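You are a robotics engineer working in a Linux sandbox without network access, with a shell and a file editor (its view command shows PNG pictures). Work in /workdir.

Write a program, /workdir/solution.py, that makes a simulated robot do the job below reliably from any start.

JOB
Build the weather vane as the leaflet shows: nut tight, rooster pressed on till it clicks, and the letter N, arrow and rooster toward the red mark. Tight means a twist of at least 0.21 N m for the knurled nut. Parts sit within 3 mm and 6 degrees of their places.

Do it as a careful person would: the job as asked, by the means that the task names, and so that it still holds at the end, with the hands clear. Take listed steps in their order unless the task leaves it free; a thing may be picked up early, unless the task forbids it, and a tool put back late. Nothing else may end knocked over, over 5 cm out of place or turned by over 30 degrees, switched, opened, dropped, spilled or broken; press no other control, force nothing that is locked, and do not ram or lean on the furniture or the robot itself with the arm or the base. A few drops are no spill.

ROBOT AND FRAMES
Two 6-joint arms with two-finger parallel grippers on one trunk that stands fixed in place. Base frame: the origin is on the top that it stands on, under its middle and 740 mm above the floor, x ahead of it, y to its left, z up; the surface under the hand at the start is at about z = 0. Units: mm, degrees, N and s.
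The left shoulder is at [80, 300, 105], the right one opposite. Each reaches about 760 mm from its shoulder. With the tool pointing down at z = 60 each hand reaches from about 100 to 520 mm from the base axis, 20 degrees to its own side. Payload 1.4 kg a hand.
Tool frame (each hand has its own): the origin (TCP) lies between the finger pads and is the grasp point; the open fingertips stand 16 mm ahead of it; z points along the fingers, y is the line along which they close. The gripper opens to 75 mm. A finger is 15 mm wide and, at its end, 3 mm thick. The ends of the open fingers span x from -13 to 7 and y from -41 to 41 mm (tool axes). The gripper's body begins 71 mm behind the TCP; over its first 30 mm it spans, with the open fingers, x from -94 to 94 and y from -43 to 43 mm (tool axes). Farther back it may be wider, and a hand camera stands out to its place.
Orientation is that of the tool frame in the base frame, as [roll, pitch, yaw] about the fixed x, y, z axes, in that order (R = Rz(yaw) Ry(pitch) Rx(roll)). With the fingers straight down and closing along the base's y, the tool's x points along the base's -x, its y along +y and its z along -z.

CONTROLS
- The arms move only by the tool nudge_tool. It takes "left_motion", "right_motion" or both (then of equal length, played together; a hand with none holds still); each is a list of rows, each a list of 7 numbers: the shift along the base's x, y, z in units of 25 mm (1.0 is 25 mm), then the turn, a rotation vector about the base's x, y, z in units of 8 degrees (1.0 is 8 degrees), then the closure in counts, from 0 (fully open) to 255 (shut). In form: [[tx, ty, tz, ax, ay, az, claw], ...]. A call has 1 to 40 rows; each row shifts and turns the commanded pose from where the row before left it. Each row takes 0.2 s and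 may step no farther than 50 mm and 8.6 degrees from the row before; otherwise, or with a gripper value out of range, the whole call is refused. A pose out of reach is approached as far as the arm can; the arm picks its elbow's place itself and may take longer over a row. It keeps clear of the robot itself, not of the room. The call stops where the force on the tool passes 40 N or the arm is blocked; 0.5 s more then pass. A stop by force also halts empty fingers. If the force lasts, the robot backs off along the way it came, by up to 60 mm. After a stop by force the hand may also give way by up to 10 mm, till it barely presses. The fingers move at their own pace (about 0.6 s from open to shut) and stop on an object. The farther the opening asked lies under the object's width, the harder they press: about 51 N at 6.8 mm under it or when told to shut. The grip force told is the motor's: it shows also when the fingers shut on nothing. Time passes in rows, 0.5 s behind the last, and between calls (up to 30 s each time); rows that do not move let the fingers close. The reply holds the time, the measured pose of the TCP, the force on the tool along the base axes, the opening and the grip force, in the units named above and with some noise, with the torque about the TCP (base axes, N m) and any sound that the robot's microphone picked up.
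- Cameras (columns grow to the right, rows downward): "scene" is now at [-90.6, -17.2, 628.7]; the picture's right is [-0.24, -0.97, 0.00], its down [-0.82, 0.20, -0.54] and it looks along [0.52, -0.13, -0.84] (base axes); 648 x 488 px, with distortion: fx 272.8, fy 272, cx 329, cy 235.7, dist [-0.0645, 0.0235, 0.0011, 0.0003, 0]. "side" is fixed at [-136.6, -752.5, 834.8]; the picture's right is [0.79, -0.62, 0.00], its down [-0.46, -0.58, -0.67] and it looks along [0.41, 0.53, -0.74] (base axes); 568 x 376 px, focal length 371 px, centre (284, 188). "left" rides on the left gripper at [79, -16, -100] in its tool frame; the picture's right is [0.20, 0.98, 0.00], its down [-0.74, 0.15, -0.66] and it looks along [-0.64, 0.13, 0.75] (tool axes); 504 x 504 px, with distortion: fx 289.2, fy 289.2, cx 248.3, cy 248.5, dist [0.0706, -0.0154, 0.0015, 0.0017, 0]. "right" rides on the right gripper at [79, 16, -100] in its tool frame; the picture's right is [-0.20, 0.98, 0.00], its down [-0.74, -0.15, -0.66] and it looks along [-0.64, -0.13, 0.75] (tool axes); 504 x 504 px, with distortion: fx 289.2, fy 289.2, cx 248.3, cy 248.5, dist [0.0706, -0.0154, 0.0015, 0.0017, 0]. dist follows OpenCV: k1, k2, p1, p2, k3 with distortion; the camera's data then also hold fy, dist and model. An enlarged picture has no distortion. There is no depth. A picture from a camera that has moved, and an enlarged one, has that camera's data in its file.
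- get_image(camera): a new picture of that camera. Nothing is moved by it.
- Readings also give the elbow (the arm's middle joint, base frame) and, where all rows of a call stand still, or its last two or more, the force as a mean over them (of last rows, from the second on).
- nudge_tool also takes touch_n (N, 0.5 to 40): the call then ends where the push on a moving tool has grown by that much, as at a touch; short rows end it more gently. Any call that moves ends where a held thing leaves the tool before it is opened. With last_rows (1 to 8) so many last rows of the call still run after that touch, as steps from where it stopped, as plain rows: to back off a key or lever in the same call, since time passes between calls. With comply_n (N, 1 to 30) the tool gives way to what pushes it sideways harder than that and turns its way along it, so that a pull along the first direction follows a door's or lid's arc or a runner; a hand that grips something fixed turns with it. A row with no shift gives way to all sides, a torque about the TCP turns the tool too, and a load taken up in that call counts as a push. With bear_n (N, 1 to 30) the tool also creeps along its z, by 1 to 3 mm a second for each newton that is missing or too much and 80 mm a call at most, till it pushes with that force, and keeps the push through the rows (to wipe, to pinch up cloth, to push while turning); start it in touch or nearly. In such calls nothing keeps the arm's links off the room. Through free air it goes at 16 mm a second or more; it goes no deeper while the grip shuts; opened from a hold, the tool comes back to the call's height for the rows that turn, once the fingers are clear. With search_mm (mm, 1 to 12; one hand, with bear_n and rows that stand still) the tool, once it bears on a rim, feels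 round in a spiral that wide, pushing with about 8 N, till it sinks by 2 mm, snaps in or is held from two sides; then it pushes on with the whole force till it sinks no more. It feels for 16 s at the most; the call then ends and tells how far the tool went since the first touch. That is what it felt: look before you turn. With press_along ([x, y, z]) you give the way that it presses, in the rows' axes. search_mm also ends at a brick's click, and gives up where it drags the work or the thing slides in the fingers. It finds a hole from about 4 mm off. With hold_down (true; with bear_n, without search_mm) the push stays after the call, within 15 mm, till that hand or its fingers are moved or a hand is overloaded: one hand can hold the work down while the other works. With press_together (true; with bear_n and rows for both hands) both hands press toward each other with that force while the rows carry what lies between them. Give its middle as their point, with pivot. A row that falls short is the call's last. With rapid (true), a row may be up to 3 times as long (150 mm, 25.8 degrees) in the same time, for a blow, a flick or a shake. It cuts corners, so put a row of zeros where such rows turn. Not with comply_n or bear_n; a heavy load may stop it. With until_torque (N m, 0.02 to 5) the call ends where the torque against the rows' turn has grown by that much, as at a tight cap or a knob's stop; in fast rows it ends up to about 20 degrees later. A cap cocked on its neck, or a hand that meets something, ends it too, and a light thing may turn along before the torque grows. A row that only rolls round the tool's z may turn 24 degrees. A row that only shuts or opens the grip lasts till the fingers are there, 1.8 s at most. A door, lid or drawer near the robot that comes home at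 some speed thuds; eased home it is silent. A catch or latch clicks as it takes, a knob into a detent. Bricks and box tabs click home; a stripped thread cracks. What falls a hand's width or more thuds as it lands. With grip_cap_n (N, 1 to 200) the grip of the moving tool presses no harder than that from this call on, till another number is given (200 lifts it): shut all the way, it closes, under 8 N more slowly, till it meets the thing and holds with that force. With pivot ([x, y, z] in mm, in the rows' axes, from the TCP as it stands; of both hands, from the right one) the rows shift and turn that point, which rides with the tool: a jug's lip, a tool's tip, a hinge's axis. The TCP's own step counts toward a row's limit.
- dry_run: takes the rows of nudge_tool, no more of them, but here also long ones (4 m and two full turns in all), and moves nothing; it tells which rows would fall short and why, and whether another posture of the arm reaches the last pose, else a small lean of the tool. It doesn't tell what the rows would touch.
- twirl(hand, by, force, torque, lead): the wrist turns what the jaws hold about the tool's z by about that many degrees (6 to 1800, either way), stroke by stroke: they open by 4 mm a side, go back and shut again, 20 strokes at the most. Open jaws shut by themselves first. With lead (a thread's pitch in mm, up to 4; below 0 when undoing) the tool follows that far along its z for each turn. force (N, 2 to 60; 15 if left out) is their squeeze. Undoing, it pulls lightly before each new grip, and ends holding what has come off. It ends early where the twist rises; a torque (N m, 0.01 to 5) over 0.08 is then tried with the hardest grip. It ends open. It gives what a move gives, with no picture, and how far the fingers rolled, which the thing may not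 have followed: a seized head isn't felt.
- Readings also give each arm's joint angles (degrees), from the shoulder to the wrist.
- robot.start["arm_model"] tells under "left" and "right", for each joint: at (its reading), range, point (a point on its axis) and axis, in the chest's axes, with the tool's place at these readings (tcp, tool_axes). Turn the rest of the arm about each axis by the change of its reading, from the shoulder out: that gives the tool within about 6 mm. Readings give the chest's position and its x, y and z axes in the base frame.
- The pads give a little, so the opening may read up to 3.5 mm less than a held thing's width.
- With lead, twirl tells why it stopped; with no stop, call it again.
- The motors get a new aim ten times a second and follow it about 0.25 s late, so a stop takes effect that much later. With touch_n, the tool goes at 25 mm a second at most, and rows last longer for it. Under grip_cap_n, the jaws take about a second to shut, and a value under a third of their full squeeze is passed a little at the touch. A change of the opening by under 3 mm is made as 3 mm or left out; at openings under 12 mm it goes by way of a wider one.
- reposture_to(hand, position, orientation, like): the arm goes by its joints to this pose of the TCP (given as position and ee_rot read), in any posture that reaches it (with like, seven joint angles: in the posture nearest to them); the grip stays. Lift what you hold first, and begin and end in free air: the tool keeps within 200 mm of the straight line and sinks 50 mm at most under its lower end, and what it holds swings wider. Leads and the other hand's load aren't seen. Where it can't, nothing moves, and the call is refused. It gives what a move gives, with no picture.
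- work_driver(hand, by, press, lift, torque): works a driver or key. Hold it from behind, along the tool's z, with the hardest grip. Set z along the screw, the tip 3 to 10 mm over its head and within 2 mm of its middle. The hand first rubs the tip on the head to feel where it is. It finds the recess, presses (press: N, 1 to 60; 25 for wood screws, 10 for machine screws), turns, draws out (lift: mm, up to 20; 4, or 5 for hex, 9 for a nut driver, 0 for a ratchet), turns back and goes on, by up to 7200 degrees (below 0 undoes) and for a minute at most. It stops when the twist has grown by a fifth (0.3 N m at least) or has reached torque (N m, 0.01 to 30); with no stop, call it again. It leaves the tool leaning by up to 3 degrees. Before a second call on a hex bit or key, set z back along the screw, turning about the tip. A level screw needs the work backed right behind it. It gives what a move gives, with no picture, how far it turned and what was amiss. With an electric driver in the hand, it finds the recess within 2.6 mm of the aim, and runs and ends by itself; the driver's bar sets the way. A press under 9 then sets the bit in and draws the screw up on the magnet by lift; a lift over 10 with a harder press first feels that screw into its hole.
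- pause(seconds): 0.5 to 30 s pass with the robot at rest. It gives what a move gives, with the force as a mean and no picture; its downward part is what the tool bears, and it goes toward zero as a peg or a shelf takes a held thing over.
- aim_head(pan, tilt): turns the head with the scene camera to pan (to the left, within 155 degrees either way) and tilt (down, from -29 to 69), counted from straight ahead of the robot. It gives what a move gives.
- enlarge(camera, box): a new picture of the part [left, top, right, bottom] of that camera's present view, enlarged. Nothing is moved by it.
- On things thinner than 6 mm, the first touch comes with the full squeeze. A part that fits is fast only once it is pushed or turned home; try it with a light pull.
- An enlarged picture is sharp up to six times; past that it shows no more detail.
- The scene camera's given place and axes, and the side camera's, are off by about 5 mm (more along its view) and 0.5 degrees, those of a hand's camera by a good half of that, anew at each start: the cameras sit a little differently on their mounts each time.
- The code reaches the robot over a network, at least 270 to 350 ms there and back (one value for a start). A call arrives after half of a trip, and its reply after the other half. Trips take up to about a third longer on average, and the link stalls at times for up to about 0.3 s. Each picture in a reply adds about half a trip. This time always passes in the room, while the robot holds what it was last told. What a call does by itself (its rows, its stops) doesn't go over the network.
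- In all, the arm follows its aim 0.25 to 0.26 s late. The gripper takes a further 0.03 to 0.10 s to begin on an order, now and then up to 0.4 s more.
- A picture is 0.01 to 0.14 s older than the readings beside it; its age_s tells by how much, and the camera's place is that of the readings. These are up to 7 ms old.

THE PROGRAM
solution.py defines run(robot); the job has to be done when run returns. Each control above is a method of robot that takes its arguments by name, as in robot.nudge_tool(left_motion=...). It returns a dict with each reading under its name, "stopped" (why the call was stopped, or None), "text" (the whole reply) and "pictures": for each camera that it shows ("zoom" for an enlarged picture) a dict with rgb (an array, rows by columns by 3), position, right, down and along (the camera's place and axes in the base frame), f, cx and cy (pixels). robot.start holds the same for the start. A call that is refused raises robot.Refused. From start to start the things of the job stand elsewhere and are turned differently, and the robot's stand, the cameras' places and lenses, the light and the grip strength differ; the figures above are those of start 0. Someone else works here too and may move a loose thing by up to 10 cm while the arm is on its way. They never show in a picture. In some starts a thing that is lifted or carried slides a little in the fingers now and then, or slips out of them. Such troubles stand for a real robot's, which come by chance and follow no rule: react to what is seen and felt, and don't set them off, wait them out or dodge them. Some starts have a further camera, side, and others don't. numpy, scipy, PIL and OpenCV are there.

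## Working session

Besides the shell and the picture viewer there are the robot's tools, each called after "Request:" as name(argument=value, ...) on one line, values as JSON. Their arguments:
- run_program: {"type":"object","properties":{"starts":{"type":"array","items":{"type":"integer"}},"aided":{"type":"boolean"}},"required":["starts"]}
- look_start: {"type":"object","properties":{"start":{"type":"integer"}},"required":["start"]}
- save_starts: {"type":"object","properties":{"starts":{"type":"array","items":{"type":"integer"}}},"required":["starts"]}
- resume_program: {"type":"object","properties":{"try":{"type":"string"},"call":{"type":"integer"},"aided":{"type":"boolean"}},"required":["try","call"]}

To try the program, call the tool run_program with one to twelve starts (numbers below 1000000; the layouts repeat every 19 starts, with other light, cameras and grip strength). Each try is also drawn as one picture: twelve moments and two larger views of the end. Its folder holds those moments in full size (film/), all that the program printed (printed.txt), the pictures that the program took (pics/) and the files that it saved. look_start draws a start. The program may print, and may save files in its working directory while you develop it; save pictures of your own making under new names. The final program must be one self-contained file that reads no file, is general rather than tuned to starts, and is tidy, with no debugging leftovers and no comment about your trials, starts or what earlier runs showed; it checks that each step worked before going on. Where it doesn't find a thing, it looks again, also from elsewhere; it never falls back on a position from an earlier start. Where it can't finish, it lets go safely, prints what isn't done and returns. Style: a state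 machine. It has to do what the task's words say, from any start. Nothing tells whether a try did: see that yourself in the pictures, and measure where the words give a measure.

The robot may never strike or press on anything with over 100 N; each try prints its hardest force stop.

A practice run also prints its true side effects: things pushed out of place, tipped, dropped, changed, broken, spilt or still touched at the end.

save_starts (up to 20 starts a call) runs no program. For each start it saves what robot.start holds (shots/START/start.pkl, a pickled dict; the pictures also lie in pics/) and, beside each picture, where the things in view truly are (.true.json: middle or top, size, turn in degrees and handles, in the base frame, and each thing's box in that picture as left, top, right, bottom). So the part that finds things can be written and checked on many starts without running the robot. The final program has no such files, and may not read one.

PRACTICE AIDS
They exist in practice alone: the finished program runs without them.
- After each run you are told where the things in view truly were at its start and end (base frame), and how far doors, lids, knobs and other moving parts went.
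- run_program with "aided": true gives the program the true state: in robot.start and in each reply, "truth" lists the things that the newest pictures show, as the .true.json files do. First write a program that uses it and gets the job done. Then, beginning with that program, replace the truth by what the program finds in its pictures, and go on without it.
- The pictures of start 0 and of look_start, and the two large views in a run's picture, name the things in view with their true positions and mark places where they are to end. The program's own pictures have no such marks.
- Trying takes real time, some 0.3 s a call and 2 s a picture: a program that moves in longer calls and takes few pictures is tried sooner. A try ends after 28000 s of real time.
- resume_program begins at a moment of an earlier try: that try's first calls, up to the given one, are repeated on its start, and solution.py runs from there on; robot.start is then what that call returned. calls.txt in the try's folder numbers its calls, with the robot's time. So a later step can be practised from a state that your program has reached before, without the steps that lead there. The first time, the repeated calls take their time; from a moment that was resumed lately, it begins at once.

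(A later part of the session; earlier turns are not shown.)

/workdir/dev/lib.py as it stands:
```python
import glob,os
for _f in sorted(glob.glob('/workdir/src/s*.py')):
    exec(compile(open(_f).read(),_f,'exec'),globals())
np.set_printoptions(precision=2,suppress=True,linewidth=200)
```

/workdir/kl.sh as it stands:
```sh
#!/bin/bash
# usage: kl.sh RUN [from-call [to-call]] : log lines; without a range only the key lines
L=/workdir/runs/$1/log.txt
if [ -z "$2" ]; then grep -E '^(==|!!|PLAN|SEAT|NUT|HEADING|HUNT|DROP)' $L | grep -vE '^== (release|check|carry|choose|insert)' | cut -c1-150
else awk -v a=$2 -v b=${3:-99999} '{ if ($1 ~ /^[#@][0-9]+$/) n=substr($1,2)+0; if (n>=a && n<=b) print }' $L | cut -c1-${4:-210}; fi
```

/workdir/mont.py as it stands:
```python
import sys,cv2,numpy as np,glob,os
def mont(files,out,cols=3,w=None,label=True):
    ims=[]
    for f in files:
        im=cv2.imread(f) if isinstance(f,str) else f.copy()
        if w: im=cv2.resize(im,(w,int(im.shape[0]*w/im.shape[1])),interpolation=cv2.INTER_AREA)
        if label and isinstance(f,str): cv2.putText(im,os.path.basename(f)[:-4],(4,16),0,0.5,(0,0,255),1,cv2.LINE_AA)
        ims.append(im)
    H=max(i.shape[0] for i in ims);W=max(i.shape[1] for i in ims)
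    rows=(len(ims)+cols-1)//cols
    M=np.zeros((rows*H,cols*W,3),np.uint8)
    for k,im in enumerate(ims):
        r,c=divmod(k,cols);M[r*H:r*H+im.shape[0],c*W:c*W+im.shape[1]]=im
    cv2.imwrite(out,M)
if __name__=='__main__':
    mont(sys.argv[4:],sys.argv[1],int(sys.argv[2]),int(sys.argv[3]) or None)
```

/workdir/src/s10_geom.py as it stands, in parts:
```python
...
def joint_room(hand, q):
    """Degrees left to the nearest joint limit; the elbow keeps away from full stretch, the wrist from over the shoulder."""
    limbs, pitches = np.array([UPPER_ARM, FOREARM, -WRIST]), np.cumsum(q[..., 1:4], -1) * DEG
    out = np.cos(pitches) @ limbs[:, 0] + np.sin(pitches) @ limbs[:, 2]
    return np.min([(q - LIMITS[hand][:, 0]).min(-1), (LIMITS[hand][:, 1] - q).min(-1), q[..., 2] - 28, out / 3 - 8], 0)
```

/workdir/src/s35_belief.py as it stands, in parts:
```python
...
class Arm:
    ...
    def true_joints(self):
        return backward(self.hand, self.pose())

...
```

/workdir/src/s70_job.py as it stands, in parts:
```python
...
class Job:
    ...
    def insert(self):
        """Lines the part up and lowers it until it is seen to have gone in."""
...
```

```bash
cd /workdir && ./kl.sh 042_start109 122 222 150 | grep -E '^(OFF|PLAN|==|#.*touch| @)' | awk '/^ @/{printf "%s %s %s %s %s|", $1,$2,$(3+($3=="ball")+1),$(3+($3=="ball")+2),""; next}{print ""; print}' | grep -v '^$' | cut -c1-260 | head -70
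```

```text
@122 large 0.80 n283 |
== carry large ball call 126 t319 real459
@127 large 0.96 n163 |
PLAN large ball right tilt 47 w 56 cost 1.9 turn 135 skew None -> mast final [389. 3. 85.]
@130 mast 0.78 n129 |@130 mast 0.76 n130 |@130 large 0.88 n164 |
== insert large ball call 131 t335 real483
@132 mast 0.68 n134 |@132 mast 0.71 n134 |@132 large 0.84 n152 |@132 large 0.87 n137 |@133 mast 0.72 n107 |@133 mast 0.74 n107 |@133 large 0.65 n261 |@133 large 0.84 n274 |
OFF large ball [ 0.3 0.94 161.33 0.57 -11.34 0.72] grip [ 1.36 0.16 -0.7 -0.2 -12.26 -0.23]
@136 mast 0.67 n147 |@136 mast 0.69 n143 |@136 large 0.92 n118 |@137 mast 0.71 n157 |@137 mast 0.69 n156 |@137 large 0.89 n272 |
OFF large ball [ 3.97 -1.41 149.37 -0.3 0.12 -1.25] grip [ 0.92 0.12 -0.09 0.53 -12.31 0.51]
@140 mast 0.71 n145 |@140 mast 0.71 n146 |@140 large 0.93 n117 |@141 mast 0.66 n162 |@141 mast 0.62 n156 |@141 large 0.77 n273 |@141 large 0.60 n274 |
OFF large ball [ 0.64 0.33 154.67 -0.17 -0.22 -0.45] grip [ 0.95 0.16 -0.21 0.87 -12.31 0.71]
@144 mast 0.71 n146 |@144 mast 0.76 n146 |@144 large 0.95 n118 |@144 large 0.94 n117 |@145 mast 0.79 n160 |@145 mast 0.78 n161 |@145 large 0.79 n272 |@145 large 0.79 n273 |
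OFF large ball [ 0.85 0.66 148.58 -0.36 -1.91 -0.61] grip [ 0.84 0.1 -0.06 1.86 -14.51 0.97]
@149 mast 0.75 n146 |@149 mast 0.79 n146 |@149 large 0.95 n118 |@150 mast 0.77 n168 |@150 mast 0.78 n168 |@150 large 0.86 n272 |
OFF large ball [ -0.79 0.53 148.63 0.31 0.27 0.11] grip [ 0.79 0.1 0.03 1.67 -14.75 1.08]
#151 t363.9 r n29 d[ 0.2 2. -132.3 -0.5 0.6 -0.1] c255 {'touch_n': 15} -> p[394.2, -1.6, 155.7] F[-5.7, -2.0, -0.6] M[0.04, -0.77, -0.05] gap53.4/48 s
@152 base 0.43 n59 |@152 sleeve 0.92 n77 |@152 mast 0.83 n63 |@152 large 0.91 n80 |@153 base 0.95 n86 |@153 sleeve 0.79 n161 |@153 sleeve 0.85 n162 |@153 mast 0.73 n145 |@153 mast 0.85 n138 |@153 large 0.79 n235 |@153 large 0.90 n227 |
OFF large ball [-0.5 0.3 37.95 0.76 0.64 0.71] grip [ 0.25 -0.11 -0.1 0.07 -10.3 2.65]
@156 mast 0.74 n147 |@156 mast 0.76 n150 |@156 large 0.95 n117 |@157 mast 0.72 n174 |@157 mast 0.73 n167 |@157 large 0.90 n269 |
OFF large ball [ -0.23 0.74 150.84 2.4 2.48 0.48] grip [ 0.86 -0.02 -0.68 -0.69 -11.77 2.03]
@160 mast 0.69 n143 |@160 mast 0.69 n144 |@160 large 0.91 n116 |@161 mast 0.73 n158 |@161 mast 0.78 n160 |@161 large 0.88 n269 |
OFF large ball [ 0.32 -0.32 148.7 0.22 -0.09 -0.49] grip [ 1.02 0.06 -0.77 -0.39 -12.28 2.44]
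@165 mast 0.71 n146 |@165 mast 0.70 n146 |@165 large 0.94 n114 |@166 mast 0.74 n165 |@166 mast 0.73 n159 |@166 large 0.89 n270 |
OFF large ball [ 0.15 0.2 151.17 -0.01 0.19 0.2 ] grip [ 1.14 0.09 -0.88 -0.51 -12.53 2.34]
@170 mast 0.69 n147 |@170 mast 0.69 n148 |@170 large 0.92 n115 |@171 mast 0.74 n158 |@171 mast 0.71 n156 |@171 large 0.83 n271 |
OFF large ball [ 0.77 0.37 151.06 0.17 -0.44 0.32] grip [ 1.19 0.1 -0.94 -0.6 -12.68 2.28]
@173 mast 0.72 n145 |@173 mast 0.72 n145 |@173 large 0.94 n113 |@174 mast 0.73 n157 |@174 mast 0.75 n157 |@174 large 0.83 n271 |
OFF large ball [ -0.22 0.12 150.47 0.14 -0.36 0.09] grip [ 1.23 0.11 -0.99 -0.68 -12.78 2.2 ]
#175 t398.8 r n29 d[ 1.3 2.5 -132.7 -0.2 0.3 -0.2] c255 {'touch_n': 15} -> p[393.5, 1.5, 152.7] F[-1.9, -1.5, -1.1] M[-0.01, -0.04, 0.02] gap53.4/48 s
@176 base 0.75 n60 |@176 sleeve 0.92 n87 |@176 mast 0.84 n53 |@176 large 0.93 n68 |@177 base 0.92 n86 |@177 sleeve 0.90 n162 |@177 mast 0.64 n117 |@177 mast 0.90 n104 |@177 large 0.59 n235 |@177 large 0.92 n227 |
OFF large ball [-1.08 0.24 37. -0.16 -0.01 1.82] grip [ 0.59 -0.04 -0.58 -2.05 -8.73 0.78]
@180 mast 0.30 n149 |@180 mast 0.75 n146 |@180 large 0.92 n115 |@181 mast 0.74 n163 |@181 mast 0.68 n161 |@181 large 0.85 n267 |
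OFF large ball [ -0.08 0.43 151.6 0.13 2.82 2.34] grip [ 0.9 0.03 -0.9 -2.31 -9.59 0.38]
@184 mast 0.74 n149 |@184 mast 0.72 n147 |@184 large 0.95 n113 |@185 mast 0.63 n150 |@185 mast 0.65 n150 |@185 large 0.85 n267 |
OFF large ball [ 2.04 -0.12 150.19 0.23 -0.56 0.45] grip [ 1.05 0.08 -1.03 -2.45 -9.72 0.3 ]
@189 mast 0.77 n144 |@189 mast 0.74 n142 |@189 large 0.95 n112 |@190 mast 0.65 n157 |@190 mast 0.68 n156 |@190 large 0.82 n269 |
OFF large ball [ 1. 0.61 149.13 0.1 0.06 -0.46] grip [ 1.12 0.1 -1.09 -2.51 -9.78 0.26]
#191 t425.3 r n29 d[ 0.1 1. -132.8 -0. 0.2 0.2] c255 {'touch_n': 15} -> p[393.1, 1.0, 149.8] F[1.5, 1.1, 2.7] M[0.06, -0.08, -0.01] gap53.2/48 stopped
@192 base 0.79 n56 |@192 sleeve 0.89 n102 |@192 sleeve 0.89 n102 |@192 mast 0.81 n47 |@192 large 0.96 n67 |@193 base 0.91 n93 |@193 sleeve 0.91 n168 |@193 mast 0.78 n100 |@193 large 0.62 n230 |@193 large 0.96 n161 |
OFF large ball [ 0.83 0.32 34.19 0.25 1.38 0.71] grip [ 0.34 -0.09 -0.47 -2.9 -5.76 0.41]
@196 mast 0.26 n148 |@196 mast 0.70 n151 |@196 large 0.92 n114 |@197 mast 0.67 n165 |@197 mast 0.64 n165 |@197 large 0.92 n161 |
OFF large ball [ -1.38 1.21 156.13 0.1 4.55 -0.28] grip [ 0.36 -0.02 -0.42 -2.69 -5.67 0.11]
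@200 mast 0.75 n146 |@200 mast 0.74 n146 |@200 large 0.96 n117 |@201 mast 0.76 n148 |@201 mast 0.77 n148 |@201 large 0.89 n161 |
OFF large ball [ 1.17 1.03 149.43 0.31 0.06 -1.22] grip [ 0.3 0.01 -0.27 -1.38 -5.5 1.44]
@204 mast 0.65 n147 |@204 mast 0.66 n147 |@204 large 0.91 n116 |@205 mast 0.65 n155 |@205 mast 0.60 n153 |@205 large 0.90 n164 |
OFF large ball [ -1.36 -0.44 154.28 0.01 -0.22 -0.26] grip [ 0.41 0.02 -0.38 -1.28 -5.41 1.65]
@209 mast 0.73 n150 |@209 mast 0.75 n147 |@209 large 0.94 n116 |@210 mast 0.70 n154 |@210 mast 0.66 n150 |@210 large 0.90 n163 |
OFF large ball [ -1.2 -0.71 151.04 -0.04 0.03 -0.2 ] grip [ 0.42 0.03 -0.36 -1.15 -5.41 1.68]
@213 mast 0.71 n147 |@213 mast 0.74 n147 |@213 large 0.94 n114 |@214 mast 0.74 n151 |@214 mast 0.74 n149 |@214 large 0.89 n163 |
OFF large ball [ -1.87 -0.59 150.52 -0.17 -0.25 -0.11] grip [ 0.44 0.02 -0.36 -1.14 -5.43 1.66]
#215 t460.6 r n29 d[ 1. 3.7 -131.8 -0.2 0.2 -0.1] c255 {'touch_n': 15} -> p[393.5, 0.3, 141.1] F[-4.1, -5.0, 0.1] M[0.44, -0.45, -0.01] gap53.2/47 
@216 base 0.75 n59 |@216 sleeve 0.91 n102 |@216 sleeve 0.92 n103 |@216 mast 0.77 n30 |@216 large 0.91 n77 |@217 base 0.92 n83 |@217 sleeve 0.88 n181 |@217 mast 0.85 n99 |@217 large 0.80 n164 |
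OFF large ball [ 3.23 -0.12 25.76 -0.34 -4.59 4.72] grip [ 0.34 -0.13 -0.3 -4.73 -5.33 -1.9 ]
== release large ball call 217 t461 real746
== check large ball call 220 t468 real761
@221 base 0.90 n20 |@221 mast 0.06 n99 |@221 large 0.97 n146 |
== choose large ball call 221 t468 real762
== choose cross call 221 t468 real762
== pick cross call 221 t468 real762
PLAN cross right tilt 50 w 24.8 cost 0.9 turn 90 skew 0 -> mast final [391. 5. 137.]
```

```bash
cd /workdir && cat > sh.sh <<'E'
#!/bin/bash
# sh.sh RUN from to : compact log
/workdir/kl.sh $1 $2 $3 230 | grep -E '^(OFF|PLAN|==|!!|LOAD|SEAT|#.*(touch|stopped)| @)' | sed -E 's/large ball/Lball/; s/small ball/sball/' | awk '/^ @/{printf "%s %s %s %s|", ($1==p?"":$1),$2,$4,$5; p=$1; next}{print ""; print}' | grep -v '^$' | cut -c1-${4:-230}
E
chmod +x sh.sh; ./sh.sh 042_start109 313 393 | head -70
```

```text
@313 holder 0.84 n227| rooster 0.61 n46| N 0.92 n392|
SEAT N [ 0.02 0.19 0.03 0.58 -0.3 -0.54] mast -0.0 cross 0.0
== choose N call 313 t648 real1057
== pick N call 313 t648 real1057
PLAN N right tilt 52 w 6 cost 0.8 turn 0 skew 0 -> cross final [389. -82. 154.]
@317 holder 0.91 n136| E 0.94 n39| N 0.90 n365|@319 holder 0.91 n147| holder 0.94 n146| E 0.97 n47| N 0.81 n355|
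== carry N call 325 t671 real1081
@326 N 0.81 n216|
LOAD True [-0.13 0.54 -0.13 -0. 0.62 0.26]
PLAN N right tilt 51 w 6 cost 0.3 turn 0 skew None -> cross final [389. -81. 154.]
@330 cross 0.75 n432| cross 0.75 n432| S 0.63 n176| S 0.52 n111| mast 0.76 n66| N 0.76 n215| N 0.75 n217|
== insert N call 331 t692 real1126
@332 cross 0.90 n218| N 0.75 n332| N 0.76 n338|@333 cross 0.76 n431| cross 0.77 n432| S 0.69 n99| mast 0.47 n55| N 0.79 n214| N 0.77 n219|
OFF N [-2.16 1.09 24.12 -0.15 1.03 0.17] grip [-0.22 -0.12 0.48 0.1 0.18 0.23]
@336 cross 0.88 n224| N 0.73 n323| N 0.81 n321|@337 cross 0.75 n438| cross 0.75 n439| S 0.51 n52| mast 0.78 n49| N 0.67 n214| N 0.68 n217|
OFF N [ 2.34 6.76 21.93 0.81 -0.23 4.31] grip [-0.32 -0.15 0.67 0.16 0.12 0.27]
@340 cross 0.90 n224| N 0.82 n343|@341 cross 0.75 n440| cross 0.74 n440| S 0.52 n345| S 0.56 n230| mast 0.63 n51| N 0.71 n214| N 0.71 n218|
OFF N [-3.89 -6.53 20.16 -0.97 0.6 -4.31] grip [-0.39 -0.18 0.8 0.17 0.04 0.29]
@345 cross 0.90 n224| N 0.75 n326| N 0.77 n326|@346 cross 0.74 n434| cross 0.74 n434| S 0.60 n92| mast 0.76 n65| N 0.68 n214| N 0.64 n217|
OFF N [-0.32 4.2 20.82 0.36 -0.04 2.68] grip [-0.44 -0.2 0.89 0.2 0.01 0.31]
@349 cross 0.90 n226| N 0.82 n323|@350 cross 0.73 n445| cross 0.73 n445| S 0.61 n322| S 0.63 n195| mast 0.57 n63| N 0.70 n214| N 0.72 n215|
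OFF N [ 0.45 -0.49 23. -0.79 0.24 -2.02] grip [-0.46 -0.21 0.92 0.2 -0.02 0.3 ]
@354 cross 0.88 n227| N 0.75 n331| N 0.75 n332|@355 cross 0.73 n424| cross 0.75 n431| S 0.46 n143| S 0.76 n208| mast 0.63 n83| N 0.70 n202| N 0.73 n152|
OFF N [ 6.13 0.86 6.92 -1.81 5.83 0.11] grip [-0.45 -0.22 0.93 0.2 0.01 0.34]
#357 t725.6 r n7 d[ 1.3 -1.9 -21.8 0. 0. 0. ] c255 {'touch_n': 15} -> p[387.6, -78.2, 189.9] F[2.5, 0.6, 3.9] M[-0.08, 0.04, -0.01] gap5.4/50 
@358 cross 0.88 n220| cross 0.79 n243| N 0.76 n271| N 0.75 n271|@359 cross 0.81 n409| cross 0.80 n414| S 0.60 n62| mast 0.51 n104| mast 0.64 n98| N 0.64 n214| N 0.72 n221|
OFF N [-10.74 -2.51 12.97 2.46 -9.52 -1.25] grip [-0.39 -0.2 0.8 0.19 -0.03 0.32]
@362 cross 0.91 n226| cross 0.92 n224| N 0.78 n267| N 0.79 n267|@363 cross 0.79 n418| cross 0.79 n418| S 0.65 n100| mast 0.55 n77| N 0.66 n214| N 0.70 n140|
OFF N [-9.86 -2.63 14.6 2.99 -5.31 -1.97] grip [-0.37 -0.19 0.78 0.2 -0.06 0.31]
@366 cross 0.88 n226| N 0.73 n320| N 0.77 n326|@367 cross 0.76 n430| cross 0.76 n422| S 0.57 n60| mast 0.72 n69| N 0.65 n214| N 0.64 n216|
OFF N [ 0.67 -3.5 22.49 -0.14 -0.33 -2.87] grip [-0.41 -0.21 0.85 0.21 -0.06 0.32]
@369 cross 0.90 n225| N 0.73 n339| N 0.72 n351|@370 cross 0.77 n395| cross 0.77 n394| mast 0.86 n57| N 0.72 n214| N 0.80 n152|
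OFF N [-3.05 3.37 18.77 0.2 0.8 3.07] grip [-0.39 -0.2 0.81 0.2 -0.06 0.31]
@373 cross 0.88 n228| N 0.74 n318| N 0.76 n320|@374 cross 0.75 n440| cross 0.73 n440| S 0.60 n50| mast 0.73 n79| N 0.68 n214| N 0.64 n217|
OFF N [ 0.05 1.58 21.58 0.02 -0.08 -0.34] grip [-0.38 -0.2 0.79 0.21 -0.06 0.3 ]
@378 cross 0.89 n227| N 0.72 n325| N 0.73 n325|@379 cross 0.76 n429| cross 0.78 n423| S 0.63 n45| mast 0.71 n71| N 0.66 n214| N 0.76 n150|
OFF N [-1.76 0.87 17.79 0.24 0.08 -0.02] grip [-0.38 -0.2 0.8 0.22 -0.07 0.31]
@383 cross 0.88 n213| N 0.71 n326| N 0.72 n326|@384 cross 0.78 n422| cross 0.77 n415| S 0.50 n44| mast 0.58 n90| N 0.71 n214| N 0.71 n215|
OFF N [-4.06 0.98 15.43 -0.07 0.18 0.35] grip [-0.41 -0.21 0.84 0.23 -0.07 0.32]
#387 t764.5 r n7 d[ 0.3 0.2 -22. -0. -0. -0. ] c255 {'touch_n': 15} -> p[392.2, -90.1, 183.5] F[0.7, 0.7, 0.3] M[-0.02, 0.04, -0.02] gap5.4/50 
@388 cross 0.92 n186| N 0.76 n261| N 0.65 n304|@389 cross 0.60 n401| cross 0.60 n399| S 0.41 n65| mast 0.68 n113| mast 0.77 n103| N 0.73 n163| N 0.63 n207|
OFF N [ 2.2 -0.58 3.03 -0.24 1.11 -0.5 ] grip [-0.39 -0.21 0.8 0.23 -0.07 0.32]
== release N call 389 t764 real1318
== check N call 392 t772 real1332
@393 cross 0.73 n186| cross 0.73 n199| N 0.91 n441| N 0.90 n441|
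SEAT N [ 0.61 1.69 -1.5 -2.88 2.39 3.2 ] mast -0.8 cross -1.0
== choose N call 393 t772 real1334
== finish - call 393 t772 real1334
```

```bash
cd /workdir && ./kl.sh 042_start109 327 358 200 | grep -E '^(#|OFF)' | cut -c1-190; cat > /tmp/a.py <<'E'
import sys;sys.path.insert(0,'/workdir/dev')
from harness import *
import glob
np.set_printoptions(precision=1,suppress=True)
job,name,n=pickle.load(open(glob.glob('/workdir/runs/042_start109/ck_0331*')[0],'rb'))
a=job.leg.arm;print(a.joints,a.true_joints(),joint_room(a.hand,a.joints),LIMITS[a.hand])
E
python3 /tmp/a.py
```

```text
#327 t675.4 r n4 d[-20.4 -8.2 17.4 -0. 0. -0. ] c255 -> p[331.7, 216.0, 114.7] F[0.4, 2.9, -0.2] M[0.02, -0.03, 0.01] gap5.4/50 
#328 t684.3 r n40 d[ 58.9 -325.5 108.8 -26.8 2.8 65.2] c255 -> p[390.6, -109.8, 225.2] F[1.5, -0.3, 1.2] M[-0.02, 0.03, 0.01] gap5.4/49 
#329 t685.9 r n4 d[ 0.1 21.4 -17.8 -0. 0.1 0.1] c255 -> p[390.1, -88.4, 207.9] F[3.2, -0.8, 1.4] M[-0.05, 0.05, 0.02] gap5.4/51 
#331 t692.3 l n18 d[ -0.4 -519.8 -40.7 -5.4 -2.2 -55.4] c0 -> p[252.7, -59.3, 258.9] F[-0.2, 0.7, -1.9] M[0.04, 0.03, 0.0] gap74.8/0 
OFF N [-2.16 1.09 24.12 -0.15 1.03 0.17] grip [-0.22 -0.12 0.48 0.1 0.18 0.23]
#334 t696.1 r n1 d[-1.4 -2.6 -4. -1. -0.1 -0.2] c255 -> p[389.1, -91.3, 203.5] F[1.9, -0.4, 0.1] M[0.03, 0.01, 0.0] gap5.4/50 
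#335 t697.2 r n1 d[-0.1 2.2 -0.1 -0. -0.2 0.1] c255 -> p[389.2, -89.2, 203.2] F[1.0, 0.3, -0.7] M[-0.01, 0.04, 0.02] gap5.4/50 
OFF N [ 2.34 6.76 21.93 0.81 -0.23 4.31] grip [-0.32 -0.15 0.67 0.16 0.12 0.27]
#338 t701.1 r n3 d[-6.7 1.7 -2.1 0.1 0.7 -4.2] c255 -> p[382.2, -86.8, 201.1] F[1.8, -0.2, 1.4] M[-0.03, 0.02, 0.03] gap5.4/50 
#339 t702.2 r n1 d[0.7 1. 1. 0.2 0.3 0.2] c255 -> p[382.7, -86.6, 202.3] F[-2.3, -0.2, -2.1] M[-0.04, -0.02, -0.02] gap5.4/50 
OFF N [-3.89 -6.53 20.16 -0.97 0.6 -4.31] grip [-0.39 -0.18 0.8 0.17 0.04 0.29]
#342 t706.2 r n3 d[ 6.1 -4.4 0.3 -0.5 -1. 4.2] c255 -> p[388.1, -91.2, 202.7] F[-2.7, 0.6, -2.6] M[-0.01, -0.01, 0.02] gap5.4/50 
#343 t707.3 r n1 d[1.5 2. 0.6 0. 0.1 0.4] c255 -> p[391.1, -88.4, 203.2] F[-0.3, -0.3, -0.6] M[-0.01, 0.02, -0.01] gap5.4/50 
#344 t708.3 r n1 d[-1.5 -0.8 0.1 -0.1 0.1 -0.3] c255 -> p[389.6, -89.4, 203.1] F[2.7, 0.2, 0.8] M[0.03, -0.01, 0.03] gap5.4/50 
OFF N [-0.32 4.2 20.82 0.36 -0.04 2.68] grip [-0.44 -0.2 0.89 0.2 0.01 0.31]
#347 t712.1 r n2 d[-4.5 -1. -0.9 -0. 0.3 -2.6] c255 -> p[384.2, -90.1, 201.6] F[2.1, -1.3, -0.4] M[0.02, -0.06, 0.03] gap5.4/50 
#348 t713.2 r n1 d[ 1.6 1.4 1.3 -0.1 0.1 0. ] c255 -> p[386.0, -88.6, 203.5] F[-2.9, -0.7, -2.4] M[0.05, 0.01, 0.0] gap5.4/50 
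OFF N [ 0.45 -0.49 23. -0.79 0.24 -2.02] grip [-0.46 -0.21 0.92 0.2 -0.02 0.3 ]
#351 t716.9 r n2 d[ 0.2 -0.4 -5.9 -0.2 -0.8 2. ] c255 -> p[385.6, -90.0, 198.7] F[1.2, 0.2, 0.7] M[0.0, 0.03, 0.01] gap5.4/50 
#352 t718.0 r n1 d[ 1.5 2.5 -0. 0.3 -0. 0.4] c255 -> p[387.0, -88.4, 197.7] F[-1.4, -0.5, -2.1] M[-0.01, 0.0, -0.02] gap5.4/50 
#353 t719.1 r n1 d[ 0.1 0.9 1. 0.1 -0.1 0.1] c255 -> p[387.5, -87.4, 199.3] F[-2.1, -0.2, -2.7] M[-0.03, 0.04, -0.01] gap5.4/50 
OFF N [ 6.13 0.86 6.92 -1.81 5.83 0.11] grip [-0.45 -0.22 0.93 0.2 0.01 0.34]
#356 t723.3 r n3 d[-2.4 9. 11.5 -5.9 -1.6 -0.1] c255 -> p[385.5, -77.1, 211.8] F[-1.3, 0.1, -1.3] M[0.01, -0.02, 0.02] gap5.4/50 
#357 t725.6 r n7 d[ 1.3 -1.9 -21.8 0. 0. 0. ] c255 {'touch_n': 15} -> p[387.6, -78.2, 189.9] F[2.5, 0.6, 3.9] M[-0.08, 0.04, -0.01] gap5.4/50 
[17.7 11.6 81.1 65.8 49.3 61.4] [19.  11.4 81.3 65.5 47.2 61.7] 22.163924377871496 [[-148.  173.]
 [ -88.  118.]
 [   2.  175.]
 [ -88.   88.]
 [ -88.   88.]
 [-118.  118.]]
```

```bash
cd /workdir && ./kl.sh 042_start109 332 355 200 | grep -E '^( @|OFF)' | grep -v ' N found' | cut -c1-130; python3 mont.py v/a.png 3 420 runs/042_start109/ov/0333.jpg runs/042_start109/ov/0337.jpg runs/042_start109/ov/0341.jpg runs/042_start109/ov/0355.jpg runs/042_start109/ov/0336.jpg runs/042_start109/ov/0340.jpg
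```

```text
 @332 cross found 0.90 n218 off[ 1. 1.4 1.1 -1.4 0.4 -1.6] sd[2.1 1.7 2.1 0.9 0.8 0.8] cpu0.2
 @333 cross found 0.76 n431 off[ 0.9 -0.1 2.4 0.4 0. 0.6] sd[0.6 0.6 1.1 0.3 0.5 0.5] cpu0.1
 @333 cross found 0.77 n432 off[ 1. -0.1 2.6 0.5 0. 0.7] sd[3.1 3.1 3.2 0.9 1.6 1. ] cpu0.2
 @333 S found 0.69 n99 off[-0.4 0.9 -1.5 0.9 0.1 -0.9] sd[0.4 0.5 1.5 0.8 0.5 0.3] cpu0.0
 @333 mast found 0.47 n55 off[-0.3 -0.1 0.4 -0. 1.1 -0. ] sd[0.5 0.7 1.5 0.8 0.7 0.3] cpu0.0
OFF N [-2.16 1.09 24.12 -0.15 1.03 0.17] grip [-0.22 -0.12 0.48 0.1 0.18 0.23]
 @336 cross found 0.88 n224 off[ 0.1 -0.1 0.2 -0.3 0. 0.1] sd[0.5 0.5 1.4 0.4 0.4 0.2] cpu0.1
 @337 cross found 0.75 n438 off[ 0.6 -0.1 1.6 0.3 0.2 0.1] sd[0.4 0.5 1. 0.2 0.2 0.2] cpu0.1
 @337 cross found 0.75 n439 off[ 0.7 -0.1 1.6 0.3 0.2 0.1] sd[3. 3. 3.2 0.9 1.5 0.8] cpu0.2
 @337 S found 0.51 n52 off[-0.1 -1.1 1.1 0.4 0.2 0.6] sd[0.3 0.4 1.4 0.7 0.3 0.3] cpu0.0
 @337 mast found 0.78 n49 off[ 1.1 -1.4 3.7 -1.2 -2.1 0.8] sd[0.6 0.7 1.5 0.8 0.7 0.3] cpu0.1
OFF N [ 2.34 6.76 21.93 0.81 -0.23 4.31] grip [-0.32 -0.15 0.67 0.16 0.12 0.27]
 @340 cross found 0.90 n224 off[-0. -0.2 -0.5 -1.3 3.3 -0.6] sd[1.2 0.5 1.4 0.5 1. 0.8] cpu0.1
 @341 cross found 0.75 n440 off[-1.5 -0.2 1.3 0.4 -0.1 0.7] sd[1. 0.6 1. 0.4 0.8 0.6] cpu0.2
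 @341 cross found 0.74 n440 off[-1.5 -0.2 1.4 0.4 -0.1 0.7] sd[3.2 3.1 3.2 0.9 1.7 1. ] cpu0.1
 @341 S found 0.52 n345 off[-0.6 -1.6 0.7 -0.6 -0.7 0.2] sd[0.4 0.5 1.4 0.7 0.4 0.3] cpu0.0
 @341 S found 0.56 n230 off[-1.5 -1.5 -2.6 -0.2 -3.6 0.2] sd[3. 3. 3.3 1.1 1.5 0.9] cpu0.1
 @341 mast found 0.63 n51 off[-0.6 0.5 1.2 -0.3 2.7 -0.4] sd[0.6 0.7 1.3 0.8 1.1 0.5] cpu0.1
OFF N [-3.89 -6.53 20.16 -0.97 0.6 -4.31] grip [-0.39 -0.18 0.8 0.17 0.04 0.29]
 @345 cross found 0.90 n224 off[-0.3 0.1 -0.4 -0.2 0. 0.1] sd[0.5 0.5 1.4 0.4 0.4 0.2] cpu0.1
 @346 cross found 0.74 n434 off[0.3 0.3 1.3 0.1 0.1 0.1] sd[0.6 0.5 1. 0.2 0.2 0.2] cpu0.1
 @346 cross found 0.74 n434 off[0.3 0.3 1.3 0.2 0.1 0.1] sd[3.1 3. 3.2 0.9 1.5 0.8] cpu0.2
 @346 S found 0.60 n92 off[-0.3 0.1 -0. -0.1 -0.2 0.3] sd[0.4 0.5 1.4 0.7 0.4 0.3] cpu0.0
 @346 mast found 0.76 n65 off[ 0.2 -1. 0.8 -0.3 -2.3 0.4] sd[0.3 0.7 1.1 0.6 0.7 0.2] cpu0.1
OFF N [-0.32 4.2 20.82 0.36 -0.04 2.68] grip [-0.44 -0.2 0.89 0.2 0.01 0.31]
 @349 cross found 0.90 n226 off[-0.3 -0.1 -0. -0.8 2.1 -0.1] sd[1. 0.5 1.4 0.5 0.8 0.6] cpu0.1
 @350 cross found 0.73 n445 off[ 0.7 0.6 0.8 0.3 0.8 -0.1] sd[0.6 0.5 1. 0.3 0.5 0.3] cpu0.1
 @350 cross found 0.73 n445 off[ 0.7 0.6 0.7 0.3 0.8 -0.1] sd[3.1 3. 3.2 0.9 1.6 0.9] cpu0.2
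 @350 S found 0.61 n322 off[ 0.1 -1.4 1.8 -0.1 -0.6 -0.3] sd[0.4 0.5 1.4 0.7 0.3 0.3] cpu0.0
 @350 S found 0.63 n195 off[-0.4 -1.6 -1.8 0.1 -1.5 -0.5] sd[3. 3. 3.3 1.1 1.5 0.8] cpu0.1
 @350 mast found 0.57 n63 off[-0.6 -1.3 0.6 0.3 0.3 -0.1] sd[1.3 1.2 1.8 0.8 1.1 0.6] cpu0.1
OFF N [ 0.45 -0.49 23. -0.79 0.24 -2.02] grip [-0.46 -0.21 0.92 0.2 -0.02 0.3 ]
 @354 cross found 0.88 n227 off[-0.8 -0.2 0.2 -0.5 0.5 0. ] sd[1. 0.6 1.4 0.7 0.6 0.5] cpu0.1
 @355 cross found 0.73 n424 off[0.3 0.6 1.5 0.1 0.4 0.7] sd[0.5 0.5 1. 0.3 0.4 0.5] cpu0.1
 @355 cross found 0.75 n431 off[0.3 0.6 1.6 0.1 0.4 0.7] sd[3. 3. 3.2 0.9 1.5 0.9] cpu0.2
 @355 S found 0.46 n143 off[ 0.6 0. -0.2 0. 1.1 0.7] sd[0.5 0.5 1.6 0.8 0.5 0.5] cpu0.0
 @355 S found 0.76 n208 off[-3. -8. -0. 0.3 0.2 -4.2] sd[3. 3. 3.4 1.1 1.6 1. ] cpu0.1
 @355 mast found 0.63 n83 off[3.4 4.5 2.3 1.8 1.9 0.8] sd[2.3 1.8 3. 1.4 2.1 1.2] cpu0.1
OFF N [ 6.13 0.86 6.92 -1.81 5.83 0.11] grip [-0.45 -0.22 0.93 0.2 0.01 0.34]
```

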